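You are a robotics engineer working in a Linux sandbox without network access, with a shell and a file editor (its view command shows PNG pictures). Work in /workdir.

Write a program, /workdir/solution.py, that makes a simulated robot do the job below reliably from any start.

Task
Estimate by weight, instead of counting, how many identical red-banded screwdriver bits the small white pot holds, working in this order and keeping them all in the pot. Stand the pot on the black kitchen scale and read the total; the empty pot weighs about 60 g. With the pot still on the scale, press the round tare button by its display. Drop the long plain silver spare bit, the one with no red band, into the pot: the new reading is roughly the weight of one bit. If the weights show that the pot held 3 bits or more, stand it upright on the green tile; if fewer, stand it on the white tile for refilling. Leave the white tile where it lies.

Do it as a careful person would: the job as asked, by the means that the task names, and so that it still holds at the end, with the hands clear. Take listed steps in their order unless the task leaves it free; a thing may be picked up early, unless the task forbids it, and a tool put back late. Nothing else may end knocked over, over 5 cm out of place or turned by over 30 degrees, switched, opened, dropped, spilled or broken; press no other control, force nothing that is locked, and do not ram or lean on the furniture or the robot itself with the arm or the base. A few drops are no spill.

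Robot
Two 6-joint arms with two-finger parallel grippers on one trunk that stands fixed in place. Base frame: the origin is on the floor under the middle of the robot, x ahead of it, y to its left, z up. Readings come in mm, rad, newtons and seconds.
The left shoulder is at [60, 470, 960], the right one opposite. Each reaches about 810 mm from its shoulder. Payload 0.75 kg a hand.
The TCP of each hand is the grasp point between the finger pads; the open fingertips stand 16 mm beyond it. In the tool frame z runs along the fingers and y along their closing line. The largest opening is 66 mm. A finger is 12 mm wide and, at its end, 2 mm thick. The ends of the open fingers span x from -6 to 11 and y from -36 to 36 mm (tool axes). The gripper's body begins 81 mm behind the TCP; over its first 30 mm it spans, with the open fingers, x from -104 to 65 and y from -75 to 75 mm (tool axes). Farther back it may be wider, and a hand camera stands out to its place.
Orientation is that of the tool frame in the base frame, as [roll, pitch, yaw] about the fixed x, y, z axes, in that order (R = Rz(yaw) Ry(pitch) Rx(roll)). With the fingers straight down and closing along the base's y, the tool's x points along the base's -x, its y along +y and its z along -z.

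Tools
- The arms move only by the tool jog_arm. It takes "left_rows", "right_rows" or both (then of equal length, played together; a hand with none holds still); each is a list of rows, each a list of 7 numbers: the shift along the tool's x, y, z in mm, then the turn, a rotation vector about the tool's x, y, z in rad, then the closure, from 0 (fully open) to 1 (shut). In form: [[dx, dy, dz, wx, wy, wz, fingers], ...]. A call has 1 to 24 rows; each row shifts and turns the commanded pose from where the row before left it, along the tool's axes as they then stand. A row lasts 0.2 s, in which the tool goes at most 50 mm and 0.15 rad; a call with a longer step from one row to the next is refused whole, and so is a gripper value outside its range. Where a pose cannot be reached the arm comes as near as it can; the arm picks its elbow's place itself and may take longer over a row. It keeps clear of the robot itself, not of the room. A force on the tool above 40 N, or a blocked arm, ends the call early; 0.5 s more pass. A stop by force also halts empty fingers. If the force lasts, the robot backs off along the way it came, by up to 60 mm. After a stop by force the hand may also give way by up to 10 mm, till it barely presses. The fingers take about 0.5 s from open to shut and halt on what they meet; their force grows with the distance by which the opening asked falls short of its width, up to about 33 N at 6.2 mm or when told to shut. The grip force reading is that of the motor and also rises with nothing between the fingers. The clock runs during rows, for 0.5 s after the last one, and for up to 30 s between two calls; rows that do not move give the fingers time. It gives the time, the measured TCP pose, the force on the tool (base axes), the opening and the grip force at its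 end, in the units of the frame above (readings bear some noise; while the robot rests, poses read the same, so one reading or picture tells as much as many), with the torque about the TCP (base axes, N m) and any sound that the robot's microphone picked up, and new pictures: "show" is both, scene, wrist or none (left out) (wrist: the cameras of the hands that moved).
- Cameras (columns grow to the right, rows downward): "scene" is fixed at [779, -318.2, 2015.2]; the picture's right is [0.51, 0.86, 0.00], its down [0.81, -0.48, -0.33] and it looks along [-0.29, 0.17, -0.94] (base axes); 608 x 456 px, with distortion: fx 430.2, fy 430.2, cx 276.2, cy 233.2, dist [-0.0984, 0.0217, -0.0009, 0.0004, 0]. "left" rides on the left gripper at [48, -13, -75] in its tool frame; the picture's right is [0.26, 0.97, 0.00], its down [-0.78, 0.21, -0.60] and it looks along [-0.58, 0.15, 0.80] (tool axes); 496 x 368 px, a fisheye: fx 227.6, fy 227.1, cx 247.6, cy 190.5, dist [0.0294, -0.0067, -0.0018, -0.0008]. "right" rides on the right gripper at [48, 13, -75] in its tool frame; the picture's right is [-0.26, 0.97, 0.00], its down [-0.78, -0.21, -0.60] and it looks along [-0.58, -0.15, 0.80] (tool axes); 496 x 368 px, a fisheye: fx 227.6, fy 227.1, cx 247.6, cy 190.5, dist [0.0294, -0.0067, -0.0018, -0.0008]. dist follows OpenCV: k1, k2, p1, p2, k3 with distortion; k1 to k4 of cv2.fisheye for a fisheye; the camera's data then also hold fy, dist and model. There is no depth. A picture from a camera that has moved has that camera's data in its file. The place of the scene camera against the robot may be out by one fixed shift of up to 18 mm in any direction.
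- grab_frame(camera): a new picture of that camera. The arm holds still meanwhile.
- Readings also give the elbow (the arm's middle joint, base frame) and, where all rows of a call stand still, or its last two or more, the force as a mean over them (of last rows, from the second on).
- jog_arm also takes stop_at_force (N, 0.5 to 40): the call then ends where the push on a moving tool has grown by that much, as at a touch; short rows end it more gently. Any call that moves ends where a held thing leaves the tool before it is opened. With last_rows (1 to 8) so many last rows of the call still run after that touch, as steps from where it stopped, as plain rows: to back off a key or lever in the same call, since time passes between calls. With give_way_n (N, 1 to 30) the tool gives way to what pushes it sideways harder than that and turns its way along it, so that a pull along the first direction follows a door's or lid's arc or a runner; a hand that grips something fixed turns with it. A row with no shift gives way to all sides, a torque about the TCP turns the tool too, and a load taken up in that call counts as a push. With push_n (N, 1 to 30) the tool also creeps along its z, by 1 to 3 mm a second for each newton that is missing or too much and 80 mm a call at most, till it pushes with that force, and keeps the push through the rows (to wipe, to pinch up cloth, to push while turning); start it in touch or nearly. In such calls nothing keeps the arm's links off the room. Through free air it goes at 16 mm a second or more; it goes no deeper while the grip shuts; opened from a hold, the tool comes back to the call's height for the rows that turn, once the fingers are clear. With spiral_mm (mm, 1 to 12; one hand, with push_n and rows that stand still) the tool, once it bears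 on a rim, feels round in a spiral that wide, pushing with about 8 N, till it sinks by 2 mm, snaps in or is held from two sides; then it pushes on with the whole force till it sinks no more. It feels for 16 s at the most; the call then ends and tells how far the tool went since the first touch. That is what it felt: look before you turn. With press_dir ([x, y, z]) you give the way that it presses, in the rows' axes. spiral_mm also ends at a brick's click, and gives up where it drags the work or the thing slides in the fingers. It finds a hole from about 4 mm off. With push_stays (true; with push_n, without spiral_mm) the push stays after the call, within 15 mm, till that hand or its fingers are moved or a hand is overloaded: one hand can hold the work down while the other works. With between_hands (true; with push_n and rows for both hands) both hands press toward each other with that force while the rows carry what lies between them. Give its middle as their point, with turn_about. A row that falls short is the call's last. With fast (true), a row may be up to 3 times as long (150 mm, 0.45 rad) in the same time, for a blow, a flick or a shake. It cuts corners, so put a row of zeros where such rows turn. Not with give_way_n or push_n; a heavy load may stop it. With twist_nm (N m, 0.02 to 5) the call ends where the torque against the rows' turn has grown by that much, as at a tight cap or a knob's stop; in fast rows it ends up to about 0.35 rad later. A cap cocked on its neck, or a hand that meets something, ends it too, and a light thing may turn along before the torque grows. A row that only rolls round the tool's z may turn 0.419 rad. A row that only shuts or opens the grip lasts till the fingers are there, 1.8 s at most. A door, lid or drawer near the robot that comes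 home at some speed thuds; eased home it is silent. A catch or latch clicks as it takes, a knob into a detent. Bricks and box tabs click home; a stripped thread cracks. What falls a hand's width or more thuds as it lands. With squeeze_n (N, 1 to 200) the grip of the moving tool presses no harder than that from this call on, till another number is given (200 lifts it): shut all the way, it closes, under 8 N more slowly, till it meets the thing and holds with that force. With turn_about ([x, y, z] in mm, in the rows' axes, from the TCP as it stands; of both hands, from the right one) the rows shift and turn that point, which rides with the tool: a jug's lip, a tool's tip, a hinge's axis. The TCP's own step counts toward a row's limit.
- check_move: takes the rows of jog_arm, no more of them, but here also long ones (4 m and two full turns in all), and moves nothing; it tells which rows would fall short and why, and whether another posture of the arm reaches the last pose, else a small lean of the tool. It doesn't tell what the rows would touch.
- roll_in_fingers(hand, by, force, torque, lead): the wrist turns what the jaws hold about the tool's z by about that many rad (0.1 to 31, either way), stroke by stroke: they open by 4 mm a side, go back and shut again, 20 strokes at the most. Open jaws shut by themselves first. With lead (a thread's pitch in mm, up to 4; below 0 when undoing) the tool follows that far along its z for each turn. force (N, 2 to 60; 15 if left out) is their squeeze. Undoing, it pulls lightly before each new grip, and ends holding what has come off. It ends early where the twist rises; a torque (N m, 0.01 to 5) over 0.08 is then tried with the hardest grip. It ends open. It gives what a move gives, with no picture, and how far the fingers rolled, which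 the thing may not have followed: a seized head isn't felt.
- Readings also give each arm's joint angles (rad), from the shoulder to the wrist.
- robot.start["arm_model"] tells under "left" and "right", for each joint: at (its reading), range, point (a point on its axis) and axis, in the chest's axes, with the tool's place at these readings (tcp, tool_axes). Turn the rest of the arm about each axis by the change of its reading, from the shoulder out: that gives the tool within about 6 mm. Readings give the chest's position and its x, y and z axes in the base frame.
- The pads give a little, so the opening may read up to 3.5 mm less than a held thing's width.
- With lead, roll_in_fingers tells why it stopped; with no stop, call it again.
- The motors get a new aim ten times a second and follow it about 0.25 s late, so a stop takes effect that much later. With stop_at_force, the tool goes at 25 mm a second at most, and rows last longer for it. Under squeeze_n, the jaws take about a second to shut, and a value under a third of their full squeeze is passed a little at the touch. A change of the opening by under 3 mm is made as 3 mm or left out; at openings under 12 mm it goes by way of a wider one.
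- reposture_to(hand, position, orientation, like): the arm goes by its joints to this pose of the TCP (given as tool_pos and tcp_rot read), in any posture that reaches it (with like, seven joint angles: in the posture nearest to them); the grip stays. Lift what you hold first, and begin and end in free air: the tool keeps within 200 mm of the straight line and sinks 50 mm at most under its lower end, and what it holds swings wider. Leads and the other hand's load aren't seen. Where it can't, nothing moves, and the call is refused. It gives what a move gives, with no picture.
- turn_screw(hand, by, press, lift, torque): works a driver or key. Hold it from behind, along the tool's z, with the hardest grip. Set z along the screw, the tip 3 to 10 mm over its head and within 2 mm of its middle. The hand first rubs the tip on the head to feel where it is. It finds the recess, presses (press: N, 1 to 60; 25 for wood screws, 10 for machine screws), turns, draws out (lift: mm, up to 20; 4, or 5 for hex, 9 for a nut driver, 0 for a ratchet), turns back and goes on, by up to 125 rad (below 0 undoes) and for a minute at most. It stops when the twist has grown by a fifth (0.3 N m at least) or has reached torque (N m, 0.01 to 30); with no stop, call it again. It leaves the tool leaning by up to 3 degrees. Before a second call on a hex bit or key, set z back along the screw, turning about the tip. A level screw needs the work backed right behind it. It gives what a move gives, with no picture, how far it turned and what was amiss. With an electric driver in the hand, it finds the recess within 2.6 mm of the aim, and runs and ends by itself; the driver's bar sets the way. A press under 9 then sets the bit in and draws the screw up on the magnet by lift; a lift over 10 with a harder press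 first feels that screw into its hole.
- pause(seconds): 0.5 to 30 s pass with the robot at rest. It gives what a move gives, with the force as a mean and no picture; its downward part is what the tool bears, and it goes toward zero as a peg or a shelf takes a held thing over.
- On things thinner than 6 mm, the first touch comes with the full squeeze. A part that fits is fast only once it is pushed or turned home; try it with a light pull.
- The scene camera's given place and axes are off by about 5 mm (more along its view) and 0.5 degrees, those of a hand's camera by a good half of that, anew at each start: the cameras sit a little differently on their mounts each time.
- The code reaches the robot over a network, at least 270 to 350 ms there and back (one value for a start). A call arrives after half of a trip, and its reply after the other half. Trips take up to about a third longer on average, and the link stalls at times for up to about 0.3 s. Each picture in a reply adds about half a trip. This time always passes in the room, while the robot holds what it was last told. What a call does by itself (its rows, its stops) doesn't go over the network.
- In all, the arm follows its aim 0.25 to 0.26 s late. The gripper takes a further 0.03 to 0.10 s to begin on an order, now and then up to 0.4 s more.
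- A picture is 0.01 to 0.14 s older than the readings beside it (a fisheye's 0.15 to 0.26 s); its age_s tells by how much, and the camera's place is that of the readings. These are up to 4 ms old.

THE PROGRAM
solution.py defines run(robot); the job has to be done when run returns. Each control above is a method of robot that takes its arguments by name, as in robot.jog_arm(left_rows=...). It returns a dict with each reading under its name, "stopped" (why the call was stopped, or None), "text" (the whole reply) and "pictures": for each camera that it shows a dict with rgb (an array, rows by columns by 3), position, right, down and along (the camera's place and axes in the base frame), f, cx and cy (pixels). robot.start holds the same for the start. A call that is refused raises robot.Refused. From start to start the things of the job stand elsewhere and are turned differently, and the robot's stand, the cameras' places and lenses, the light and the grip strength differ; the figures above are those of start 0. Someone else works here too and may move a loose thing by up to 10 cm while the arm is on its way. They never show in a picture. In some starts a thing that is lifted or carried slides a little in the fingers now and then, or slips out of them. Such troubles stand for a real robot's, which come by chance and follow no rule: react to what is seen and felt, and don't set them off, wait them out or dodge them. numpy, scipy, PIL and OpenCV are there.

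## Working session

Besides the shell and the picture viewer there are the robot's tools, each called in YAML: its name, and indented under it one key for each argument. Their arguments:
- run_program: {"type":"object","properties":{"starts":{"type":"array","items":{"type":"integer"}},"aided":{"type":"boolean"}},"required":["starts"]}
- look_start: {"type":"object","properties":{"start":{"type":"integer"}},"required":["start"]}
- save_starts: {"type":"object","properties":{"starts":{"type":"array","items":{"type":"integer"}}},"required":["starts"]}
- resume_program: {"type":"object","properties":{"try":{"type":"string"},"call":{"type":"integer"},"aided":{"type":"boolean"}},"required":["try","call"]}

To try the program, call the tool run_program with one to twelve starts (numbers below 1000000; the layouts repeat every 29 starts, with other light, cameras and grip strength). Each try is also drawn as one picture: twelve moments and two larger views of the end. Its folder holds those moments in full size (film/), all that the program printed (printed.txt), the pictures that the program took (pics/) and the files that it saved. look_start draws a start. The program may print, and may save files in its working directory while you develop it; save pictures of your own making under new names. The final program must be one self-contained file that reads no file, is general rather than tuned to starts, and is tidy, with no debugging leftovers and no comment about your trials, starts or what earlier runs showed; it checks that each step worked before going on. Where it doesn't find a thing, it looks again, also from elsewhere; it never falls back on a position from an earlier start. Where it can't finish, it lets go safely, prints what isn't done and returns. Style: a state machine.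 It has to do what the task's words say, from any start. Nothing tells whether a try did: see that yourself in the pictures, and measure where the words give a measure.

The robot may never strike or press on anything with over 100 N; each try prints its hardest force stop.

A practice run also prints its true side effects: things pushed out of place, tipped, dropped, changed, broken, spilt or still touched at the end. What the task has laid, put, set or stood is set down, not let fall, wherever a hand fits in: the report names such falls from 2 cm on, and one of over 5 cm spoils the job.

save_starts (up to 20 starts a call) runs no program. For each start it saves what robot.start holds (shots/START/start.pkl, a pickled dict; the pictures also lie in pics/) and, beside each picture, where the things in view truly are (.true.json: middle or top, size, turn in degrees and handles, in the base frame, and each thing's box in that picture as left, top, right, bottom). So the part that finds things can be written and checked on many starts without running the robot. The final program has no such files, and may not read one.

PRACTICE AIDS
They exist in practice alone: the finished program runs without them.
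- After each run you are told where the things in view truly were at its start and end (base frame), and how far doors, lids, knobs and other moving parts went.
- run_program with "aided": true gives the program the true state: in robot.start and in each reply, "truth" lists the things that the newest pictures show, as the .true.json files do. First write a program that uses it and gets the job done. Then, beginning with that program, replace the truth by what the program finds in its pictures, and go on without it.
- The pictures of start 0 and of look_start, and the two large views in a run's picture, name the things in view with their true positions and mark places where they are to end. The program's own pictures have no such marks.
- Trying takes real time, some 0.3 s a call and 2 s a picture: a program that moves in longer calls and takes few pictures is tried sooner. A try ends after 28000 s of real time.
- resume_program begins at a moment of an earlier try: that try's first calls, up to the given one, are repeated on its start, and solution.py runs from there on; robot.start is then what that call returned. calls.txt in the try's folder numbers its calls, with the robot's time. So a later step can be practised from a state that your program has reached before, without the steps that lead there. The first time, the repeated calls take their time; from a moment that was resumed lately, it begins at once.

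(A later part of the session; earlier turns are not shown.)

```bash
cd /workdir && cat src/e_arm.py src/f_plan.py
```

```text
# ---------------------------------------------------------------------------------------------
# An arm

def tool_axes(azimuth, tilt=0.0, lean=0.0, roll=0.0):
    """Fingers down, then tilted toward the azimuth, leaned to its left and rolled about themselves."""
    return (turn(UP * azimuth) @ turn([lean, 0, 0]) @ turn([0, -tilt, 0]) @ np.diag([-1.0, 1.0, -1.0])
            @ turn(UP * roll))


def finger_points(points, opening, side):
    return (points + [0, opening / 2, 0]) * [1, side, 1]


class Arm:
    """Moves one arm to poses. The joints are soft, so each command leads its joint by the lag
    that is expected for the way it moves, and what lag remains is learned after each move."""

    JOINTS = [0, 1, 3, 4, 5, 6]
    # Lag in mrad of a [rising, falling] joint, per [1, level reach of upper arm, forearm, hand].
    LAG = np.array([[[-3, 0, 0, 0], [11, 10, -14, 4], [-10, 0, 11, -2], [-1, 0, 0, 0], [-6, 0, 0, 7], [-3, 0, 0, 0]],
                    [[2, 0, 0, 0], [6, 26, 22, 5], [-39, 0, 55, -3], [4, 0, 0, 0], [2, 0, 0, 6], [1, 0, 0, 0]]])

    def __init__(self, robot, name):
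        self.robot, self.name = robot, name
        self.side = 1 if name == "right" else -1        # the side of the arm on which the bench's middle lies
        model, chest = robot.start["arm_model"][name], np.array(robot.start["chest position"])
        self.zero, self.limits, axes, points = (np.array(model[k])[self.JOINTS] for k in ("at", "range", "axis", "point"))
        self.joint_axes, self.joint_points = axes / np.linalg.norm(axes, axis=1)[:, None], points + chest
        self.zero_pose = Pose(model["tcp"] + chest, Rotation.from_matrix(np.transpose(model["tool_axes"])).as_matrix())
        self.shoulder = self.joint_points[1]
        self.links = np.linalg.norm(np.diff([*self.joint_points[[1, 2, 4]], self.zero_pose.place], axis=0), axis=1)
        self.rest = Pose(self.shoulder + [240.0, -70.0 * self.side, 160.0], tool_axes(0.0))
        self.misread = np.zeros(6)      # by how much the joints truly stand beyond their readings
        self.calibrated = False
        self.mount_error, self.mount_support = np.zeros(3), 0.0
        self.extra_lag, self.trim, self.falling = np.zeros((2, 6)), np.zeros(6), np.zeros(6, int)
        self.false_stops = 0
        self.opening, self.aim = FULL_OPENING, None
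        self.take_readings(robot.start)
        self.fit_camera_mount(robot.start["pictures"][name])

    # Kinematics

    def forward(self, joints):
        """The read pose at these joint angles, and each joint's axis and a point on it."""
        whole, shift, axes, points = np.eye(3), np.zeros(3), [], []
        turns = turn(self.joint_axes * (joints - self.zero)[:, None])
        for step, axis, point in zip(turns, self.joint_axes, self.joint_points):
            axes.append(whole @ axis)
            points.append(whole @ point + shift)
            shift, whole = shift + whole @ (point - step @ point), whole @ step
        return Pose(whole @ self.zero_pose.place + shift, whole @ self.zero_pose.axes), np.array(axes), np.array(points)

    def inverse(self, pose, joints):
        """The joint angles nearest to the given ones at which the arm reads this pose."""
        for _ in range(60):
            now, axes, points = self.forward(joints)
            error = np.r_[pose.place - now.place, 200 * turn_vector(pose.axes @ now.axes.T)]
            if np.abs(error).max() < 0.02:
                return joints
            jacobian = np.hstack([np.cross(axes, now.place - points), 200 * axes])
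            step = np.linalg.solve(jacobian @ jacobian.T + 9 * np.eye(6), jacobian @ error)
            joints = joints + step * min(1.0, 0.2 / np.abs(step).max())
        raise Setback(f"the {self.name} arm cannot reach there")

    def true_axes(self, joints):
        """The hand's true axes within its read ones."""
        return self.forward(joints)[0].axes.T @ self.forward(joints + self.misread)[0].axes

    def bearing(self, place):
        x, y, _ = place - self.shoulder
        return np.arctan2(y, x)

    def slack(self, pose):
        """By how much the arm is short of its full stretch at this pose."""
        wrist = pose.back(self.links[2]).place
        return self.links[:2].sum() - np.linalg.norm(wrist - self.shoulder)

    def path(self, start, goal, step):
        """Poses from start to goal that sweep round the shoulder."""
        def coordinates(pose):
            azimuth = self.bearing(pose.place)
            return np.r_[level_distance(pose.place, self.shoulder), azimuth, pose.place[2],
                         turn_vector(tool_axes(azimuth).T @ pose.axes)]

        first, last = coordinates(start), coordinates(goal)
        length = max(np.linalg.norm(goal.place - start.place), 350 * np.linalg.norm(turn_vector(start.axes.T @ goal.axes)))
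        for radius, azimuth, height, *tilt in np.linspace(first, last, int(length / step) + 2)[1:]:
            yield Pose(np.r_[self.shoulder[:2], height] + radius * heading(azimuth), tool_axes(azimuth) @ turn(tilt))

    # Readings

    def take_readings(self, reply):
        self.read = Pose(np.array(reply[f"{self.name}_tool_pos"], float),
                         Rotation.from_euler("xyz", reply[f"{self.name}_tcp_rot"]).as_matrix())
        self.posture = list(reply[f"{self.name}_joint angles"])
        self.joints = self.inverse(self.read, np.array(self.posture)[self.JOINTS])
        self.pose = Pose(self.read.place, self.read.axes @ self.true_axes(self.joints))
        self.width = reply[f"{self.name}_width"]

    # Moving

    @property
    def parked(self):
        return self.aim is not None and np.linalg.norm(self.read.place - self.rest.place) < 40

    def park(self):
        """Let go, and draw back to the side, out of the scene camera's way."""
        if self.aim is None:
            self.set_aim(self.rest)
        elif not self.parked:
            self.set_opening(max(self.opening, min(self.width + 14, FULL_OPENING)))
            self.move(self.lifted(self.pose))
            self.opening = FULL_OPENING
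            self.move(self.rest, step=FAST)

    def set_aim(self, pose):
        """Command a pose outright; rows then count from it."""
        self.aim = self.read
        orientation = Rotation.from_matrix(pose.axes).as_euler("xyz")
        reply = self.robot.reposture_to(hand=self.name, position=pose.place.tolist(),
                                        orientation=orientation.tolist(), like=self.posture)
        self.take_readings(reply)
        self.aim = self.read if reply["stopped"] else pose

    def command(self, joints):
        """The pose to command so that the arm comes to rest at these joint angles."""
        pose, _, points = self.forward(joints)
        reaches = [level_distance(p, self.shoulder) for p in (points[1], points[2], points[4], pose.place)]
        lag = self.LAG @ np.r_[1, np.diff(reaches) / self.links] / 1000 + self.extra_lag
        led = joints - lag[self.falling, np.arange(6)] + self.trim
        if (led < self.limits[:, 0]).any() or (led > self.limits[:, 1]).any():
            raise Setback(f"a joint of the {self.name} arm is at its limit")
        return self.forward(led)[0]

    def play(self, commands):
        """Send commanded poses as rows. Returns why the arm was stopped, if it was."""
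        rows, closure, aim = [], 1 - self.opening / FULL_OPENING, self.aim
        for command in commands:
            shift, twist = command.place - aim.place, turn_vector(aim.axes.T @ command.axes)
            count = int(max(np.linalg.norm(shift) / 48, np.linalg.norm(twist) / 0.14)) + 1
            for part in range(count):
                axes = aim.axes @ turn(twist * part / count)
                rows.append([*(shift @ axes / count).tolist(), *(twist / count).tolist(), closure])
            aim = command
        rows += [[0.0] * 6 + [closure]] * 2
        for first in range(0, len(rows), 24):
            reply = self.robot.jog_arm(**{f"{self.name}_rows": rows[first:first + 24]})
            self.take_readings(reply)
            if reply["stopped"]:
                self.set_aim(self.command(self.joints))
                return reply["stopped"]
        self.aim = aim
        return None

    def joint_path(self, goals, step):
        joints, here, path = self.joints, self.pose, []
        for goal in goals:
            for pose in self.path(here, goal, step):
                for _ in range(2):
                    joints = self.inverse(Pose(pose.place, pose.axes @ self.true_axes(joints).T), joints)
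                path.append(joints)
            here = goal
        return path

    def follow(self, path):
        """Run along a path of joint angles. Returns each joint's last run without turning back."""
        last, run, commands = self.joints, np.zeros(6), []
        for joints in path:
            moved = np.abs(joints - last) > 0.0015
            turned = moved & ((joints < last) != self.falling)
            run = np.where(turned, 0, run) + moved * np.abs(joints - last)
            last = np.where(moved, joints, last)
            self.falling, self.trim = self.falling ^ turned, self.trim * ~turned
            commands.append(self.command(joints))
        stopped = self.play(commands)
        if stopped and self.slack(self.pose) < 45 and "force" in stopped and self.false_stops < 12:
            # Near full stretch the joints' friction alone can read as a force.
            self.false_stops += 1
            nearest = np.argmin([np.abs(joints - self.joints).max() for joints in path])
            return self.follow(path[nearest:])
        if stopped:
            raise Setback(f"the {self.name} arm was stopped: {stopped}")
        return run

    def move(self, *goals, step=GENTLE):
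        """Pass through these true poses in free air."""
        path = self.joint_path(goals, step)
        self.trim = np.zeros(6)
        learned = 0.5 * (self.follow(path) > 0.025) * (self.joints - path[-1])
        self.extra_lag[self.falling, np.arange(6)] += learned.clip(-0.005, 0.005)
        self.trim = learned.clip(-0.005, 0.005)

    def reach(self, goal, tolerance):
        """Move to the goal, then correct till the hand is within the tolerance along each axis."""
        self.move(goal)
        for _ in range(3):
            if (np.abs(self.read.place - goal.place) < tolerance).all():
                break
            joints = self.joint_path([goal], GENTLE)[-1]
            self.trim = self.trim + (joints - self.joints) * ((joints < self.joints) == self.falling)
            self.follow([joints])

    @staticmethod
    def lifted(pose):
        """This pose, drawn back along the fingers to a height at which the hand clears everything."""
        return pose.back(max(CLEAR_HEIGHT - pose.place[2], 0.0) / -pose.axes[2, 2])

    def travel(self, goal):
        self.move(self.lifted(self.pose), self.lifted(goal), goal, step=FAST)

    def lower_to_touch(self, goal, beyond=20.0):
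        """From just above the goal, go down until the hand no longer follows, and tell if it did."""
        self.follow(self.joint_path([goal.shifted(UP)], GENTLE))
        for depth in np.arange(3.0, beyond, 4.0):
            height = self.read.place[2]
            self.follow(self.joint_path([goal.shifted(-depth * UP)], GENTLE))
            if height - self.read.place[2] < 1.5 and self.read.place[2] > goal.place[2] - depth + 3.0:
                return True
        return False

    def ease(self):
        """Stop pressing."""
        self.play([self.command(self.joints)])

    def set_opening(self, opening):
        if opening != self.opening:
            self.opening = opening
            self.play([self.aim])

    # Seeing

    def fit_camera_mount(self, picture):
        """Find where the camera truly sits on the hand from the outline of the open fingers."""
        view = View(picture)
        view.carry(self.read, Pose(np.zeros(3), np.eye(3)))
        points, tangents = finger_outline(self.width)
        gains, shift = np.tile([0.0, -2.0, 0.0], (len(points), 1)), np.zeros(3)
        for reach in (14.0, 10.0, 6.0, 4.0, 3.0):
            pixels, normals = view.normals(points + shift, tangents)
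            offsets, strength, seen = view.edges(pixels, normals, gains, reach)
            targets, weights = pixels + offsets[:, None] * normals, ramp(strength, 0.2, 0.6) * seen
            result = least_squares(
                lambda trial: np.r_[weights * ((view.project(points + trial) - targets) * normals).sum(1), 0.15 * trial],
                shift, loss="soft_l1", f_scale=0.5)
            shift = result.x
        support = np.mean(weights * (np.abs(result.fun[:-3]) < 0.8))
        if support > self.mount_support:
            self.mount_error, self.mount_support = shift, support

    def look(self):
        picture = self.robot.grab_frame(camera=self.name)["pictures"][self.name]
        if self.width > 60 and self.mount_support < 0.9:
            self.fit_camera_mount(picture)
        view, pose = View(picture), self.pose
        view.carry(self.read, Pose(pose.to_base(-self.mount_error), pose.axes))
        view.pivot = pose.place
        for solid in FINGER_SOLIDS:
            for side in (1, -1):
                view.hide(pose.to_base(finger_points(solid, self.width, side)))
        return view

    def learn_orientation(self, camera_turn):
        """Put a turn of the camera from its read pose down to the three joints of the wrist."""
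        wrist_axes = self.forward(self.joints)[1][3:]
        self.misread[3:] += np.linalg.solve(wrist_axes @ wrist_axes.T + 0.005 * np.eye(3), wrist_axes @ camera_turn)
        self.pose = Pose(self.read.place, self.read.axes @ self.true_axes(self.joints))
        self.calibrated = True


# ---------------------------------------------------------------------------------------------
# Choosing poses and routes

def effort(arm, pose):
    """How hard a pose is: far tilted fingers and a straight elbow both count against it."""
    slack, tilt = arm.slack(pose), np.arccos(np.clip(-pose.axes[2, 2], -1, 1))
    return (tilt / (10 * DEG)) ** 2 + (max(45 - slack, 0) / 10) ** 2 if slack > 5 else np.inf


def cheapest(options, purpose):
    """The choice of least cost among (cost, choice) pairs."""
    cost, choice = min(options, key=lambda option: option[0], default=(np.inf, None))
    if cost == np.inf:
        raise Setback(f"there is no way to {purpose}")
    return choice


def pointing(axes, point, in_hand=FINGERTIP):
    """The pose with these axes that brings a point of the hand to a point of the room."""
    return Pose(point - axes @ in_hand, axes)


@lru_cache(maxsize=None)
def hand_points(opening):
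    """Points on the parts of the hand that are the first to meet anything."""
    share = np.linspace(0, 1, 24)[:, None, None]
    edges = (FINGER_SOLIDS[0][[0, 0, 1, 1]] * (1 - share) + FINGER_SOLIDS[0][2:] * share).reshape(-1, 3)
    finger = np.vstack([edges, FINGER_SOLIDS[1]])
    body = [[x, y, -81] for x in np.linspace(-104, 65, 12) for y in np.linspace(-75, 75, 11)]
    return np.vstack([finger_points(finger, opening, 1), finger_points(finger, opening, -1), body])


def wall_gap(pot, points):
    """The least distance of these points from the pot's wall."""
    x, y, z = pot.to_own(points).T
    wall = POT_FOOT + POT_SLOPE * np.minimum(z, POT_HEIGHT) - POT_WALL / 2
    return np.hypot(np.hypot(x, y) - wall, np.maximum(z - POT_HEIGHT, 0)).min() - POT_WALL / 2


def clears(pot, pose, opening, margin=14.0):
    """Whether the hand keeps off the pot as it comes in along its fingers to this pose."""
    points = hand_points(opening)
    return pot is None or all(wall_gap(pot, pose.back(back).to_base(points)) > margin for back in range(0, 61, 15))


def pot_solid(pot):
    ring = np.array([heading(angle) for angle in np.linspace(0, 2 * np.pi, 12, endpoint=False)])
    return pot.to_base(np.vstack([ring * POT_FOOT, ring * POT_RIM + UP * POT_HEIGHT]))


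def looking_poses(arm, point, distance, swing, pot):
    """Poses from which the hand's camera sees the point clear of the fingers, with their cost."""
    for tilt, farther in product(TILTS, (0.0, 20.0, 40.0)):
        pose = pointing(tool_axes(arm.bearing(point) + swing, tilt), point, np.array([12.0, 0.0, distance + farther]))
        cost = effort(arm, pose) + farther / 4
        if cost < np.inf and clears(pot, pose, FULL_OPENING):
            yield cost, pose


def wall_grip(arm, place, tilt):
    """The pose that pinches the side wall of a pot standing at this place."""
    azimuth = arm.bearing(place) + arm.side * 15 * DEG
    along_wall = POT_GRIP_DEPTH * np.tan(tilt) / 2
    radius = POT_RIM - POT_SLOPE * POT_GRIP_DEPTH - POT_WALL / 2 - along_wall ** 2 / (2 * POT_RIM)
    tip = (place + along_wall * heading(azimuth) + arm.side * radius * heading(azimuth + np.pi / 2)
           + (POT_HEIGHT - POT_GRIP_DEPTH) * UP)
    return pointing(tool_axes(azimuth, tilt, -arm.side * POT_SLOPE), tip)


def carrying_tilt(arm, places):
    """The tilt of the one grip that best holds the pot over all these places."""
    return cheapest(((max(effort(arm, wall_grip(arm, np.r_[place[:2], CARRY_HEIGHT], tilt)) for place in places), tilt)
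                     for tilt in TILTS), "carry the pot")


def least_gap(things, points, level):
    """The least distance of these points from the things that rise above this level."""
    gaps = [wall_gap(things["pot"], points)]
    for kind in TOPS.keys() & things.keys():
        if BENCH_Z + TOPS[kind] > level + 5:
            above = points[:, 2] - things[kind].place[2] - TOPS[kind]
            gaps.append(np.hypot(np.maximum(things[kind].distance(points), 0), np.maximum(above, 0)).min())
    return min(gaps)


@dataclass
class BitGrip:
    axes: np.ndarray
    shift: np.ndarray               # of the fingertips from the bit's middle
    opening: float
    lies: np.ndarray                # the bit's direction once the fingers have closed on it

    def pose(self, bit):
        return pointing(self.axes, bit.place + self.shift)


def bit_grips(arm, bit):
    """Ways to take the lying bit, with their cost: across it, at best in the middle, or by its ends."""
    bearing, lengthwise, tilts = arm.bearing(bit.place), heading(bit.yaw), np.arange(-10, 56, 5) * DEG

    def outward(angle):
        return bearing + (angle - bearing + np.pi / 2) % np.pi - np.pi / 2

    for tilt, skew, lean in product(tilts, np.arange(-30, 31, 15) * DEG, np.arange(-14, 15, 7) * DEG):
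        azimuth = outward(bit.yaw + skew)
        axes = tool_axes(azimuth, tilt, lean)
        cost = effort(arm, pointing(axes, bit.place).back(25)) + (skew / (8 * DEG)) ** 2 + (lean / (4 * DEG)) ** 2
        for along, opening in product((0.0, 9.0, -9.0, 17.0, -17.0), (BIT_OPENING, 15.0)):
            if skew == 0 or opening == BIT_OPENING:
                lies = heading(azimuth) * np.sign(heading(azimuth) @ lengthwise)
                yield cost + abs(along) / 2 + BIT_OPENING - opening, BitGrip(axes, along * lengthwise, opening, lies)
    for tilt, aside in product(np.arange(-30, 56, 5) * DEG, (0.0, 3.0, -3.0)):
        azimuth = outward(bit.yaw + np.pi / 2)
        grip = BitGrip(tool_axes(azimuth, tilt), aside * heading(azimuth), BIT_SIZE[0] + 13, lengthwise)
        yield effort(arm, grip.pose(bit).back(25)) + 25 + abs(aside), grip


def best_bit_grip(arm, things):
    """The easiest grip that keeps the hand off the other things."""
    bit = things["bit"]
    grips = sorted((option for option in bit_grips(arm, bit) if option[0] < np.inf), key=lambda option: option[0])
    for margin in (4.0, 1.5):
        for _, grip in grips:
            pose = grip.pose(bit)
            ways = ((pose, grip.opening), (pose.shifted(10 * UP), grip.opening), (pose.back(35), FULL_OPENING))
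            if all(least_gap(things, at.to_base(hand_points(opening)), bit.place[2]) > margin for at, opening in ways):
                return grip
    raise Setback("there is no way to take the bit")


def drop_pose(arm, pot, ends, opening):
    """The pose that holds the bit, whose ends are given in the tool frame, low in the pot."""
    options, points = [], np.vstack([hand_points(opening), ends])
    for tilt, height in product(TILTS, np.arange(24.0, 55.0, 2.0)):
        pose = pointing(tool_axes(arm.bearing(pot.place), tilt), pot.place, ends.mean(0))
        pose = pose.shifted(UP * (pot.place[2] + height - pose.to_base(ends)[:, 2].min()))
        gap = wall_gap(pot, pose.to_base(points))
        if gap > 5:
            cost = effort(arm, pose.shifted(UP * (POT_HEIGHT + 10 - height))) + height - 2 * min(gap, 12)
            options.append((cost, pose))
    return cheapest(options, "reach into the pot")


def strain(arm, places):
    """How near the limit of its reach an arm is when it works on a pot at these places."""
    return np.exp((np.linalg.norm((places - arm.shoulder)[..., :2], axis=-1) - 735) / 14)


def route(arms, start, goal, spots):
    """The cost of bringing the pot to the goal, the arm that takes it first, and the spot where
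    that arm leaves it for the other one (None if it goes all the way)."""
    options = [(1 + max(strain(arm, start), strain(arm, goal)), arm, None) for arm in arms]
    for first, second in (arms, arms[::-1]):
        costs = (2 + np.maximum(strain(first, start), strain(first, spots))
                 + np.maximum(strain(second, spots), strain(second, goal)))
        options.append((costs.min(), first, spots[costs.argmin()]))
    return min(options, key=lambda option: option[0])


def pan_spots(scale):
    """Places where the pot stands well within the scale's pan."""
    steps = np.linspace(-1, 1, 7)
    return scale.to_base([PAN_MIDDLE + [30 * x, 27 * y, 0] for x, y in product(steps, steps) if x * x + y * y < 1.5])


def free_spots(things):
    """Places on the bench near the scale, or on its pan, where the pot can wait for the other arm."""
    x, y = np.meshgrid(np.arange(BENCH_EDGE + POT_FOOT + 12, 660, 6), np.arange(-240, 240, 6))
    spots = np.stack([x.ravel(), y.ravel(), np.full(x.size, BENCH_Z)], 1)
    gaps = [thing.distance(spots) for kind, thing in things.items() if kind != "pot"]
    return np.vstack([spots[np.min(gaps, axis=0) > POT_FOOT + 12], pan_spots(things["scale"])])
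```

```bash
cd /workdir && cat src/g_job.py
```

```text
# ---------------------------------------------------------------------------------------------
# The job

class State(Enum):
    STAND_ON_SCALE = "stand the pot on the scale"
    READ_TOTAL = "read the total weight"
    TARE = "tare the scale"
    ADD_SPARE_BIT = "drop the spare bit into the pot"
    READ_ONE_BIT = "read the weight of one bit"
    STAND_ON_TILE = "stand the pot on its tile"
    DONE = "done"


class Job:
    """Each state does one step, checks it and names the next state. After a setback the hands let
    go and draw back, what was lost is looked for anew, and the step is tried again."""

    ATTEMPTS = 7
    # How far off a guess may be: sideways, in height, in yaw and in the turn of the camera.
    ROUGH, NEAR = (11.0, 5.0, 3 * DEG, 1.2 * DEG), (4.0, 3.0, 2 * DEG, 1.0 * DEG)
    IN_HAND, UNCALIBRATED = (4.0, 4.0, 0.0, 5 * DEG), (12.0, 6.0, 0.7 * DEG, 4 * DEG)

    def __init__(self, robot):
        self.robot = robot
        self.arms = Arm(robot, "right"), Arm(robot, "left")
        self.things, self.last_seen, self.doubted = {}, {}, []
        self.scene_error = None         # how far the scene camera's places are off from the hands'
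        self.total = self.one_bit = None
        self.bit_in_pot = False
        self.state, self.setbacks = State.STAND_ON_SCALE, Counter()

    def run(self):
        steps = {State.STAND_ON_SCALE: self.stand_on_scale, State.READ_TOTAL: self.read_total,
                 State.TARE: self.tare, State.ADD_SPARE_BIT: self.add_spare_bit,
                 State.READ_ONE_BIT: self.read_one_bit, State.STAND_ON_TILE: self.stand_on_tile}
        while self.state is not State.DONE and self.setbacks[self.state] < self.ATTEMPTS:
            try:
                if self.state is not State.STAND_ON_TILE and not self.pot_on_pan():
                    self.state = State.STAND_ON_SCALE
                self.state = steps[self.state]()
            except (Setback, self.robot.Refused) as trouble:
                print(f"Setback while trying to {self.state.value}: {trouble}.")
                self.setbacks[self.state] += 1
                self.draw_back()
        self.draw_back()
        if self.state is State.DONE:
            print("Done.")
        else:
            left = list(State)[list(State).index(self.state):-1]
            print(f"Not done: {'; '.join(state.value for state in left)}.")

    # The states

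    def stand_on_scale(self):
        if not self.pot_on_pan():
            self.take_over(self.nearest_arm(self.find("pot").place))
            self.move_pot("scale", self.weighing_point())
            if not self.pot_on_pan():
                raise Setback("the pot is not on the pan")
        if self.total is None:
            return State.READ_TOTAL
        return State.READ_ONE_BIT if self.bit_in_pot else State.TARE

    def read_total(self):
        grams = self.read_scale()
        if grams < 0.7 * EMPTY_POT_GRAMS:
            self.forget("pot")
            raise Setback(f"the scale shows only {grams} g")
        self.total = grams
        print(f"The pot with its bits weighs {grams} g.")
        return State.TARE

    def tare(self):
        self.press_button()
        grams = self.read_scale()
        if grams > 1:
            raise Setback(f"the scale still shows {grams} g")
        return State.ADD_SPARE_BIT

    def add_spare_bit(self):
        if not self.bit_fell_into_pot():
            places = np.array([self.find("bit").place, self.things["pot"].place])
            arm = min(self.arms, key=lambda arm: strain(arm, places).max())
            self.take_over(arm)
            self.drop_bit(arm, self.grip_bit(arm))
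        self.bit_in_pot = True
        return State.READ_ONE_BIT

    def read_one_bit(self):
        grams = self.read_scale()
        if grams < 2:
            self.bit_in_pot, self.state = False, State.ADD_SPARE_BIT
            raise Setback("the scale shows no bit in the pot")
        self.one_bit = grams
        print(f"One bit weighs {grams} g, so the pot held about {self.bits_held()} bits.")
        return State.STAND_ON_TILE

    def stand_on_tile(self):
        tile = "green tile" if self.bits_held() >= ENOUGH_BITS else "white tile"
        self.move_pot(tile, TILE_HEIGHT * UP)
        along, across, _ = np.abs(self.things[tile].to_own(self.things["pot"].place))
        if along > 25 or across > 9:
            raise Setback(f"the pot is not in the middle of the {tile}")
        print(f"The pot stands on the {tile}.")
        return State.DONE

    def bits_held(self):
        return round((self.total - EMPTY_POT_GRAMS) / self.one_bit)

    def pot_on_pan(self):
        offset = self.find("scale").to_own(self.find("pot").place) - PAN_MIDDLE
        return (np.abs(offset[:2]) < np.array(PAN_SIZE) / 2 - POT_FOOT + 4).all()

    # The arms

    def nearest_arm(self, place):
        return min(self.arms, key=lambda arm: level_distance(arm.shoulder, place))

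    def take_over(self, arm):
        """Give the bench to one arm. At its first turn it learns from the scale how its hand is misread."""
        for other in self.arms:
            if other is not arm:
                other.park()
        if not arm.calibrated:
            scale = self.find("scale")
            self.look_at(arm, scale.to_base([0.0, 10.0, SCALE_HEIGHT]), 150.0)
            fit = self.refit(arm, "scale", self.UNCALIBRATED)
            arm.learn_orientation(fit.camera_turn)
            if self.scene_error is None:
                self.scene_error = (scale.place - fit.thing.place) * [1, 1, 0]
                for thing in self.things.values():
                    thing.place = thing.place - self.scene_error * (thing.kind != "scale")

    def draw_back(self):
        for arm in self.arms:
            for _ in range(3):
                try:
                    arm.park()
                    break
                except (Setback, self.robot.Refused) as trouble:
                    print(f"Setback while drawing back: {trouble}.")

    # Finding things

    def forget(self, kind):
        if kind in self.things:
            self.last_seen[kind] = self.things.pop(kind).place[:2]

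    def scene_view(self):
        for arm in self.arms:
            arm.park()
        view = View(self.robot.grab_frame(camera="scene")["pictures"]["scene"])
        if self.scene_error is not None:
            view.eye = view.pivot = view.eye - self.scene_error
        return view

    def survey(self):
        """Look with the scene camera for all things whose place is not known."""
        view = self.scene_view()
        for kind in LOOKS:
            if kind not in self.things and not (kind == "bit" and self.bit_in_pot):
                self.search_in(view, kind)

    def search_in(self, view, kind):
        if "pot" in self.things:
            view.hide(pot_solid(self.things["pot"]))
        thing = search(view, kind, self.things, self.doubted)
        if thing:
            self.things[kind] = thing

    def find(self, kind):
        """Where a thing is. If the scene camera misses it, the hands' cameras sweep the bench."""
        if kind not in self.things:
            self.survey()
        stations = [(560, -330), (580, -520), (640, -180), (580, 30), (600, 220), (600, 400), (700, -400)]
        if kind == "green tile":
            stations.reverse()
        for x, y in [self.last_seen[kind]] + stations if kind in self.last_seen else stations:
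            if kind in self.things:
                break
            point = np.array([x, y, BENCH_Z], float)
            arm = self.nearest_arm(point)
            if kind == "scale":
                self.draw_back()
            else:
                self.take_over(arm)
            self.look_at(arm, point, 190.0)
            self.search_in(arm.look(), kind)
        if kind not in self.things:
            self.doubted.clear()
            raise Setback(f"the {kind} is nowhere to be seen")
        return self.things[kind]

    def look_at(self, arm, point, distance):
        """Point the hand's camera at a place, from another side after each setback."""
        swing = (0, 18, -18)[self.setbacks[self.state] % 3] * DEG
        arm.opening = FULL_OPENING
        arm.travel(cheapest(looking_poses(arm, point, distance, swing, self.things.get("pot")), "look there"))

    def fit_near(self, view, kind, spread):
        if kind != "pot" and "pot" in self.things:
            view.hide(pot_solid(self.things["pot"]))
        return fit_thing(view, self.things[kind], spread)

    def refit(self, arm, kind, spread):
        """Find a thing's exact place in the hand's camera."""
        view = arm.look()
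        fit = self.fit_near(view, kind, spread)
        wrong_colour = kind in TILES and (greenness(view, fit) > 0.35) != (kind == "green tile")
        if not believable(view, fit) or fit.in_sight < 0.2 or wrong_colour:
            self.doubted.append(self.things[kind])
            for lost in TILES if kind in TILES else [kind]:
                self.forget(lost)
            raise Setback(f"the {kind} is not where it was expected")
        self.things[kind] = fit.thing
        return fit

    def refresh(self, arm, kinds):
        """Bring the places of those of these things up to date that the hand's camera sees well."""
        for kind in kinds:
            fit = self.fit_near(arm.look(), kind, self.NEAR)
            if fit.in_sight > 0.2 and fit.support > 0.7:
                self.things[kind] = fit.thing

    # The scale

    def weighing_point(self):
        """The point of the pan from which the arms best manage all that follows."""
        scale, pot, spots = self.things["scale"], self.things["pot"], free_spots(self.things)
        bit_arm = self.nearest_arm(self.things.get("bit", pot).place)
        tiles = [self.things[kind].place for kind in TILES if kind in self.things]

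        def cost(spot):
            return (route(self.arms, pot.place, spot, spots)[0] + strain(bit_arm, spot)
                    + sum(route(self.arms, spot, tile, spots)[0] for tile in tiles)
                    + 0.3 * (level_distance(spot, scale.to_base(PAN_MIDDLE)) / 30) ** 2)

        return scale.to_own(min(pan_spots(scale), key=cost))

    def read_scale(self):
        """Read the display from one side after another till two readings agree."""
        readings = []
        display = self.find("scale").to_base(DISPLAY_MIDDLE)
        for arm in sorted(self.arms, key=lambda arm: level_distance(arm.shoulder, display)):
            for swing, distance in ((0, 70), (22, 80), (-22, 80), (0, 115), (35, 110), (-35, 110)):
                poses = list(looking_poses(arm, display, distance, swing * DEG, self.things.get("pot")))
                if not poses:
                    continue
                self.take_over(arm)
                arm.opening = FULL_OPENING
                arm.travel(cheapest(poses, "see the display"))
                view = arm.look()
                fit = self.fit_near(view, "scale", self.ROUGH)
                if fit.support < 0.4:
                    self.forget("scale")
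                    raise Setback("the scale is not where it was expected")
                grams = read_display(view, fit)
                if grams is not None:
                    if any(abs(grams - earlier) <= 1 for earlier in readings):
                        return grams
                    readings.append(grams)
        self.forget("pot")
        raise Setback("the display cannot be read")

    def press_button(self):
        button, pot, options = self.things["scale"].to_base(BUTTON_TOP), self.things["pot"], []
        for arm, tilt, swing in product(self.arms, TILTS, np.array([0, 15, -15]) * DEG):
            pose = pointing(tool_axes(arm.bearing(button) + swing, tilt), button)
            cost = effort(arm, pose.shifted(20 * UP)) + 4 * abs(swing) + 4 * arm.parked
            if cost < np.inf and clears(pot, pose, 0.0, 10.0) and clears(pot, pose.back(60), FULL_OPENING):
                options.append((cost, (arm, pose)))
        arm, pose = cheapest(options, "press the tare button")
        self.take_over(arm)
        arm.opening = FULL_OPENING
        arm.travel(pose.back(60))
        pose = pointing(pose.axes, self.refit(arm, "scale", self.NEAR).thing.to_base(BUTTON_TOP))
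        arm.set_opening(0.0)
        arm.move(pose.shifted(22 * UP))
        arm.reach(pose.shifted(9 * UP), (2.0, 2.0, 5.0))
        touched = arm.lower_to_touch(pose)
        arm.move(pose.shifted(20 * UP), pose.back(60))
        if not touched:
            raise Setback("the fingers did not meet the button")

    # The bit

    def grip_bit(self, arm):
        """Take the bit. Returns where its ends are in the tool frame."""
        self.look_at(arm, self.things["bit"].place, 90.0)
        self.refit(arm, "bit", self.ROUGH)
        self.refresh(arm, [kind for kind, thing in self.things.items()
                           if kind != "bit" and thing.distance(self.things["bit"].place) < 60])
        grip, yaw = best_bit_grip(arm, self.things), self.things["bit"].yaw
        arm.travel(grip.pose(self.things["bit"]).back(75))
        self.refit(arm, "bit", self.ROUGH)
        arm.move(grip.pose(self.things["bit"]).back(35))
        pose = grip.pose(self.refit(arm, "bit", self.NEAR).thing)
        arm.set_opening(grip.opening)
        arm.reach(pose.shifted(10 * UP), (2.0, 2.0, 6.0))
        self.forget("bit")
        if not arm.lower_to_touch(pose):
            raise Setback("the fingers met nothing under the bit")
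        arm.set_opening(0.0)
        if not (2.0 < arm.width < 11.0 or abs(arm.width - BIT_SIZE[0]) < 6.0):
            raise Setback("the fingers missed the bit")
        middle = arm.pose.to_base(FINGERTIP) + BIT_HEIGHT / 2 * UP - grip.shift @ heading(yaw) * grip.lies
        return arm.pose.to_own(middle + np.outer([-0.5, 0.5], BIT_SIZE[0] * grip.lies))

    def drop_bit(self, arm, ends):
        origin, opening = arm.pose, round(arm.width) + 9.0

        def over_pot():
            pose = drop_pose(arm, self.things["pot"], ends, opening)
            rise = self.things["pot"].place[2] + POT_HEIGHT + 10 - pose.to_base(ends)[:, 2].min()
            return pose, pose.shifted(rise * UP)

        try:
            _, above = over_pot()
            way_back = (origin.place - above.place) * [1, 1, 0]
            beside = above.shifted(way_back * min(1.0, 80 / np.linalg.norm(way_back)))
            arm.move(origin.shifted(28 * UP), beside, above)
            self.refit(arm, "pot", self.ROUGH)
            inside, above = over_pot()
            arm.reach(above, (3.0, 3.0, 6.0))
            arm.move(inside)
            if arm.width < 2.0:
                raise Setback("the bit slipped out of the fingers")
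        except Setback:
            if arm.width >= 2.0:
                arm.travel(origin.shifted(9 * UP))
                arm.lower_to_touch(origin)
            self.last_seen["bit"] = arm.pose.place[:2]
            raise
        arm.set_opening(opening)
        arm.move(above)

    def bit_fell_into_pot(self):
        """A bit that was lost is in the pot if the scale bears it and it does not lie on the pan."""
        if "bit" in self.things or "bit" not in self.last_seen or self.read_scale() < 2:
            return False
        scale, pot = self.things["scale"], self.things["pot"]
        arm = self.nearest_arm(self.last_seen["bit"])
        for swing in (None, 25 * DEG, -25 * DEG):
            if swing is None:
                view = self.scene_view()
            else:
                self.take_over(arm)
                arm.travel(cheapest(looking_poses(arm, pot.place, 130.0, swing, pot), "see the pan"))
                view = arm.look()
            self.search_in(view, "bit")
            if "bit" in self.things and scale.distance(self.things["bit"].place) < 0:
                return False
            self.things.pop("bit", None)
        return True

    # The pot

    def move_pot(self, kind, point):
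        """Stand the pot on a point of the scale or of a tile. If no one arm reaches both places,
        the first leaves it on a free spot for the second."""
        self.find("scale")
        goal = self.find(kind).to_base(point)
        _, arm, spot = route(self.arms, self.find("pot").place, goal, free_spots(self.things))
        if spot is not None:
            self.carry_pot(arm, "scale", self.things["scale"].to_own(spot))
            arm = self.arms[arm is self.arms[0]]
        self.carry_pot(arm, kind, point)

    def carry_pot(self, arm, kind, point):
        """Take the pot to a point given in the frame of the scale or of a tile."""
        self.take_over(arm)
        if kind in TILES:
            self.look_at(arm, self.things[kind].place, 110.0)
            self.refit(arm, kind, self.ROUGH)
        self.grip_pot(arm, self.things[kind].to_base(point))
        origin = self.things["pot"].place
        hold = Pose(arm.pose.to_own(origin), arm.pose.axes.T)
        try:
            hold = self.bring_pot(arm, hold, origin)
            hold = self.bring_pot(arm, hold, self.things[kind].to_base(point))
            fit = self.fit_near(arm.look(), kind, self.NEAR)
            if fit.in_sight > 0.2 and fit.support < 0.4:
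                self.forget(kind)
                raise Setback(f"the {kind} has been moved")
            if fit.in_sight > 0.2 and fit.support > 0.8:
                self.things[kind] = fit.thing
            self.set_pot_down(arm, hold, self.things[kind].to_base(point))
        except Setback:
            if arm.opening == 0 and arm.width > 1.0:
                arm.move(self.holding_pose(arm, hold, np.r_[origin[:2], CARRY_HEIGHT]))
                self.set_pot_down(arm, hold, origin)
            self.forget("pot")
            raise
        arm.move(arm.pose.back(50))
        arm.opening = FULL_OPENING
        arm.move(arm.pose.back(45))
        if np.linalg.norm(self.refit(arm, "pot", (5.0, 3.0, 0.0, 3 * DEG)).camera_turn[:2]) > 7 * DEG:
            raise Setback("the pot does not stand upright")
        self.refresh(arm, [kind])

    def grip_pot(self, arm, goal):
        def grip():
            place = self.things["pot"].place
            return wall_grip(arm, place, carrying_tilt(arm, (place, goal)))

        arm.opening = FULL_OPENING
        arm.travel(grip().back(90))
        self.refit(arm, "pot", self.ROUGH)
        arm.opening = POT_OPENING
        arm.move(grip().back(48))
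        self.refit(arm, "pot", self.NEAR)
        arm.reach(grip(), (3.0, 3.0, 3.0))
        self.refit(arm, "pot", self.NEAR)
        arm.set_opening(0.0)
        if not 1.0 < arm.width < 14.0:
            raise Setback("the fingers missed the pot's wall")

    @staticmethod
    def holding_pose(arm, hold, place):
        """The hand's pose that has the held pot upright, or as nearly so as can be, at this place."""
        axes = turn(UP * (arm.bearing(place) - arm.bearing(arm.pose.to_base(hold.place)))) @ arm.pose.axes
        righting = np.cross(axes @ hold.axes[:, 2], UP)
        poses = ((share, pointing(turn(share * righting) @ axes, place, hold.place)) for share in np.linspace(0, 1, 6))
        return cheapest(((effort(arm, pose) + 100 * (1 - share) * np.linalg.norm(righting) / (10 * DEG), pose)
                         for share, pose in poses), "bring the pot there")

    def bring_pot(self, arm, hold, place):
        """Bring the held pot over a place. Returns its pose in the tool frame as it is seen there."""
        arm.move(self.holding_pose(arm, hold, np.r_[place[:2], CARRY_HEIGHT]))
        if arm.width < 1.0:
            raise Setback("the pot slipped out of the fingers")
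        self.things["pot"].place = arm.pose.to_base(hold.place)
        fit = self.fit_near(arm.look(), "pot", self.IN_HAND)
        if fit.support < 0.45:
            return hold
        seen_from = Pose(arm.pose.place, turn(fit.camera_turn) @ arm.pose.axes)
        return Pose(seen_from.to_own(fit.thing.place), seen_from.axes.T)

    def set_pot_down(self, arm, hold, place):
        pose = self.holding_pose(arm, hold, place)
        arm.reach(pose.shifted(9 * UP), (3.0, 3.0, 6.0))
        if arm.width < 1.0:
            raise Setback("the pot slipped out of the fingers")
        if not arm.lower_to_touch(pose):
            raise Setback("the pot did not meet its support")
        arm.ease()
        self.things["pot"].place = arm.pose.to_base(hold.place)
        arm.set_opening(POT_OPENING)


def run(robot):
    Job(robot).run()
```

```bash
cd /workdir && cat src/d_display.py | cut -c1-200 && cat dev/spy.py dev/wrap.py && ls dev && cat t_grip.py lib.py show.py
```

```text
# ---------------------------------------------------------------------------------------------
# Reading the display

# The display's type, at 18 cells to the em: ten cells to a digit, five to a space.
GLYPHS = np.array([[" .+#".index(cell) / 3 for cell in row] for row in (
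    "  .+##+.     .##+     +####+    +####.       +##.  +######+   .+###+  .########.  +####+    +###+.             ",
    " .######.   +###+    +######+  +######+     +###.  +######+  .######. .########. +##++##+  +######.            ",
    " +#+  +#+  +#++#+   .##+  +## .##+  +##    .####.  +#+       +#+  +#+       +##  ##+  +## .##+  +#+            ",
    " ##.  .##  +. +#+    ++   +## ...   +##    +#.##.  ##.       ##.            ##.  ##.  .## .##.  .##   .+#+..+. ",
    ".##.  .##     +#+         +##       +#+   .#+ ##.  ##++++.  .## ...        +#+   +#+  +#+ .##   .##. .##+.+##+ ",
    ".##.  .##.    +#+        +##.    .+##+   .## .##.  #######+ .##+####.     .##.    +####+  .##.  +##. +#+   ##+ ",
    ".##.  .##.    +#+       +##+     .###.   +#. .##.  ##+..### .###..###     ##+    .######.  +##+####. ##.   +#+ ",
    ".##.  .##.    +#+      +##.       ..##+ .#+  .##.       .##..##.  .##.   .##    .##.  +##   +###+##. ##    .#+ ",
    ".##.  .##     +#+     +##.          .##.+########+       ##..##.  .##.   +#+    .##   .##.      .##  ##.   +#+ ",
    " ##+  +##     +#+    +##.     .##   .##.+#########.++   .##. ##+  .##.  .##+    +##   .##. .+   +##  ##.   +#+ ",
    " +##.+##.  ...##+.. .###+++++ .##+..###      .##.  ###..###  +##+.###   .##.    .##+  +##  ##+.+##.  +##. .##+ ",
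    "  +####+   ########..########. +######.      .##.  .######.   +#####.   .##.     +######.  .#####+    +###+##+ ",
    "   .++.    .+++++++..++++++++   .++++.        ++    .+++.      .++.     .++       .+++.     .+++.      ... +#+ ",
    "                                                                                                           +#. ",
    "                                                                                                     .##. +##  ",
    "                                                                                                      +####+.  ",
    "                                                                                                        ..     ",
)], np.float32)
INK_STEP = 0.4                      # mm a pixel of the display's redrawn picture


def display_ink(view, fit):
    """The display seen square on, 1 for ink and 0 for none, and the size of a camera pixel in it."""
    along, down = np.meshgrid(np.arange(-29.0, 29.1, INK_STEP), np.arange(-11.4, 11.5, INK_STEP))
    pixels = fit.project(view, DISPLAY_MIDDLE + np.stack([-along, down, 0 * along], -1))
    if view.sample(view.hidden, pixels).mean() > 0.1:
        return None, None
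    grey = view.sample(view.rgb.mean(2), pixels)
    disc = cv2.getStructuringElement(cv2.MORPH_ELLIPSE, (17, 17))
    ink = np.maximum(cv2.GaussianBlur(cv2.morphologyEx(grey, cv2.MORPH_CLOSE, disc), (0, 0), 1.5) - grey, 0)
    darkest = cv2.GaussianBlur(cv2.dilate(ink, disc), (0, 0), 3)
    jacobian = [np.diff(pixels, axis=axis).mean((0, 1)) for axis in (1, 0)]
    return ink / np.maximum(darkest, 0.5 * ink.max() + 1e-6), np.linalg.norm(np.linalg.inv(jacobian), axis=0)


def match_number(ink, count, blur):
    """The number with so many digits that fits the ink best: how well the whole text fits, by
    how much its least certain digit wins, and the number."""
    cells = 10 * count + 16
    cell = min(21.5 / 18, 51.5 / cells) / INK_STEP
    ink = np.pad(ink, 12)
    left, top = ink.shape[1] / 2 - cell * cells / 2, ink.shape[0] / 2 - 8.2 * cell
    drawn, digits, margins = np.zeros_like(ink), "", []
    for slot in range(count + 1):
        shapes = [GLYPHS[:13, 10 * d:10 * d + 10] for d in range(10)] if slot < count else [GLYPHS[:, 100:]]
        x, y = int(round(left + cell * (10 * slot + 5 * (slot == count)))), int(round(top))
        shapes = [cv2.GaussianBlur(cv2.resize(shape, None, fx=cell, fy=cell), (0, 0), blur[0], sigmaY=blur[1])
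                  for shape in shapes]
        height, width = shapes[0].shape
        window = ink[y - 4:y + height + 4, x - 5:x + width + 5]
        fits = np.array([cv2.matchTemplate(window, shape, cv2.TM_CCOEFF_NORMED) for shape in shapes])
        best, row, column = np.unravel_index(fits.argmax(), fits.shape)
        drawn[y - 4 + row:, x - 5 + column:][:height, :width] += shapes[best]
        if slot < count:
            second, first = np.sort(fits.max((1, 2)))[-2:]
            digits += str(best)
            margins.append((1 - second) / (1.02 - first))
    return np.corrcoef(drawn[15:-15, 18:-18].ravel(), ink[15:-15, 18:-18].ravel())[0, 1], min(margins), int(digits)


def read_display(view, fit):
    """The grams that the display shows, or None if they cannot be read for sure."""
    ink, pixel = display_ink(view, fit)
    if ink is None:
        return None
    likeness, margin, grams = max(match_number(ink, count, blur * pixel)
                                  for count in (1, 2, 3) for blur in (0.5, 0.9, 1.3))
    return grams if likeness > 0.75 and margin > 1.5 else None
import pickle
np.set_printoptions(precision=1,suppress=True,linewidth=200)
N={'pot':'glue pot','scale':'kitchen scale','green tile':'green subway tile','white tile':'white subway tile','bit':'long driver bit'}
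LOG=[]; TR={}
class Spy:
    def __init__(s,r): s.r=r; s.start=r.start; s.Refused=r.Refused; s.n=-1; s.note(r.start)
    def note(s,r):
        for t in r.get('truth',[]): TR[t['name']]=t
        s.last=r; s.n+=1; s.clock=r['clock'] if 'clock' in r else s.clock; return r
    def __getattr__(s,n): return lambda **k: s.note(getattr(s.r,n)(**k))
def true(k):
    if N[k] not in TR: return None
    t=TR[N[k]]; return Thing(k,np.r_[t['centre'][:2],t['foot_top_z'][0]],(t['yaw']-(180 if k=='scale' else 0))*DEG)
def plain(x):
    if isinstance(x,View): return ('View',dict(lens=x.lens,eye=x.eye,axes=x.axes,pivot=x.pivot,hidden=x.hidden>0))
    if isinstance(x,(Thing,Pose,Fit)): return (type(x).__name__,{k:plain(v) for k,v in vars(x).items()})
    return x
def keep(**k): LOG.append({a:plain(b) for a,b in k.items()})
import sys,builtins
_run=run
def run(robot):
    robot=Spy(robot); MV=[]; DET=open('detail.txt','w')
    def dp(*a): builtins.print(*a,file=DET)
    def both(*a): dp('[%.0f]'%robot.clock,*a); builtins.print('[%.0f]'%robot.clock,*a)
    globals()['print']=both
    of=Arm.follow
    def follow(s,path):
        r=of(s,path); qc=s.inverse(s.aim,s.joints)
        MV.append(dict(h=s.name,q=s.joints,des=path[-1],qc=qc,fall=s.falling.copy(),run=r,extra=s.extra_lag.copy(),F=robot.last[s.name+'_contact_force'],caller=sys._getframe(1).f_code.co_name))
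        g=s.forward(path[-1])[0].place
        dp('      #%d'%robot.n,s.name[0],sys._getframe(1).f_code.co_name,g,'err',s.read.place-g,'el %.2f'%s.joints[2],'tilt %.0f'%(np.arccos(-s.pose.axes[2,2])/DEG),'F %.0f'%np.linalg.norm(robot.last[s.name+'_contact_force']),'w',s.width)
        return r
    Arm.follow=follow
    op=Arm.play
    def play(s,c):
        r=op(s,c)
        if r: both('STOP',s.name,r,'el %.2f'%s.joints[2],'w',s.width,robot.last[s.name+'_contact_force'])
        snd=[l for l in robot.last['text'].split('\n') if 'sound' in l or 'hear' in l or 'short' in l]
        if snd: (dp if snd==['heard: click'] else both)('NOTE',snd)
        return r
    Arm.play=play
    oft=Job.fit_near
    def ft(s,view,kind,spread):
        f=oft(s,view,kind,spread); g=s.things[kind]; t=true(kind); c=sys._getframe(1); name=c.f_code.co_name
        if name=='refit': name=c.f_back.f_code.co_name
        keep(view=view,guess=g,fit=f,true=t,kind=kind,spread=spread,tag=name,tilt=TR.get(N[kind],{}).get('tilt'))
        dp('  FIT',len(LOG)-1,name,kind,'sup %.2f %.2f'%(f.support,f.in_sight),'step',f.thing.place-g.place,'cam',f.camera_turn/DEG,*(('true',f.thing.place-t.place,'tilt',TR[N[kind]].get('tilt')) if t else ()))
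        return f
    Job.fit_near=ft
    ord_=read_display
    def rd(view,fit):
        ink,px=display_ink(view,fit)
        if ink is not None: dp('  OCR %.2f %.2f %d'%max(match_number(ink,c,b*px) for c in(1,2,3) for b in(.5,.9,1.3)))
        else: dp('  OCR hidden')
        return ord_(view,fit)
    globals()['read_display']=rd
    osi=Job.search_in
    def si(s,view,kind):
        osi(s,view,kind); t=true(kind); dp('  SEARCH',len(LOG),'hand' if view.from_hand else 'scene',kind,s.things[kind].place if kind in s.things else None,t.place if t else '')
        if kind in('bit','pot'): keep(view=view,kind=kind,tag='search',true=t,found=s.things.get(kind))
    Job.search_in=si
    if 'HOOK' in globals(): HOOK(robot)
    try: _run(robot)
    finally: pickle.dump(LOG,open('log.pkl','wb')); pickle.dump(MV,open('mv.pkl','wb')); DET.close()
exp1.py
exp2.py
exp3.py
exp4.py
spy.py
wrap.py
from lib import *
from geo import load
import time
class R:
    def __init__(s,S): s.start=S
S,T=load(2); arms=[Arm(R(S),n) for n in('right','left')]
rng=np.random.default_rng(0)
for sy,px,py in((-132,623,-149),(-36,592,-32),(133,591,93)):
    th={'scale':Thing('scale',np.array([620.,sy,860])),'pot':Thing('pot',np.array([px,py,878.]))}
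    C=Counter(); t0=time.time(); n=0
    while n<40:
        p=np.array([rng.uniform(510,700),rng.uniform(sy-170,py+20),860.]); b=Thing('bit',p,rng.uniform(0,np.pi))
        pts=b.to_base([[x,0,0] for x in(-25,-12,0,12,25)])
        on=th['scale'].distance(p)<-3
        if on: b.place[2]=878
        if (not on and th['scale'].distance(pts).min()<2) or th['pot'].distance(pts).min()<-1: continue
        near=min(th['pot'].distance(pts).min(),99 if on else th['scale'].distance(pts).min())
        if near>25: continue
        n+=1; th['bit']=b
        pl=np.array([b.place,th['pot'].place]); arm=min(arms,key=lambda a:strain(a,pl).max())
        try: g=best_bit_grip(arm,th); C[('pan' if on else 'bench','ends' if g.opening>40 else 'across')]+=1
        except Setback: C[('pan' if on else 'bench','none')]+=1; print('  none',p,'yaw %.0f near %.0f'%(b.yaw/DEG,near),on,arm.name,'d %.0f bearing %.0f'%(level_distance(arm.shoulder,p),arm.bearing(p)/DEG))
    print(sy,dict(C),(time.time()-t0)/40)
import glob
exec(''.join(open(f).read() for f in sorted(glob.glob('/workdir/src/[a-z]_*.py'))))
np.set_printoptions(precision=1,suppress=True,linewidth=200)
import pickle
def unplain(x):
    if isinstance(x,tuple) and len(x)==2 and isinstance(x[0],str) and isinstance(x[1],dict):
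        if x[0]=='View':
            d=x[1]; v=View(d['lens']); v.eye,v.axes,v.pivot,v.hidden=d['eye'],d['axes'],d['pivot'],d['hidden'].astype(np.float32); return v
        return globals()[x[0]](**{k:unplain(v) for k,v in x[1].items()})
    return x
def loadlog(d): return [{k:unplain(v) for k,v in e.items()} for e in pickle.load(open(f'/workdir/runs/{d}/log.pkl','rb'))]
from lib import *
from PIL import Image,ImageDraw
import sys
def overlay(e,sc=2):
    v=e['view']; f=e['fit']; im=Image.fromarray((v.rgb*(1-.4*v.hidden[...,None])).astype(np.uint8)).resize((int(v.rgb.shape[1]*sc),int(v.rgb.shape[0]*sc)),Image.BICUBIC); d=ImageDraw.Draw(im)
    pts=outline(f.thing,v.eye)[0] if e['kind']!='bit' else np.array([[x,y,5.4] for x in(-25,0,25) for y in(-5,5)])
    for x,y in (f.project(v,pts)+.5)*sc: d.ellipse([x-1,y-1,x+1,y+1],fill=(0,255,0))
    d.text((4,4),'%s %s %.2f %.2f'%(e['tag'],e['kind'],f.support,f.in_sight),fill=(255,255,0))
    return np.array(im)
if __name__=='__main__':
    L=loadlog(sys.argv[1]); sc=float(sys.argv[2]); cols=int(sys.argv[3]); ims=[overlay(L[int(i)],sc) for i in sys.argv[4:]]
    while len(ims)%cols: ims.append(ims[0]*0)
    Image.fromarray(np.vstack([np.hstack(ims[i:i+cols]) for i in range(0,len(ims),cols)])).save('/tmp/a.png')
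```

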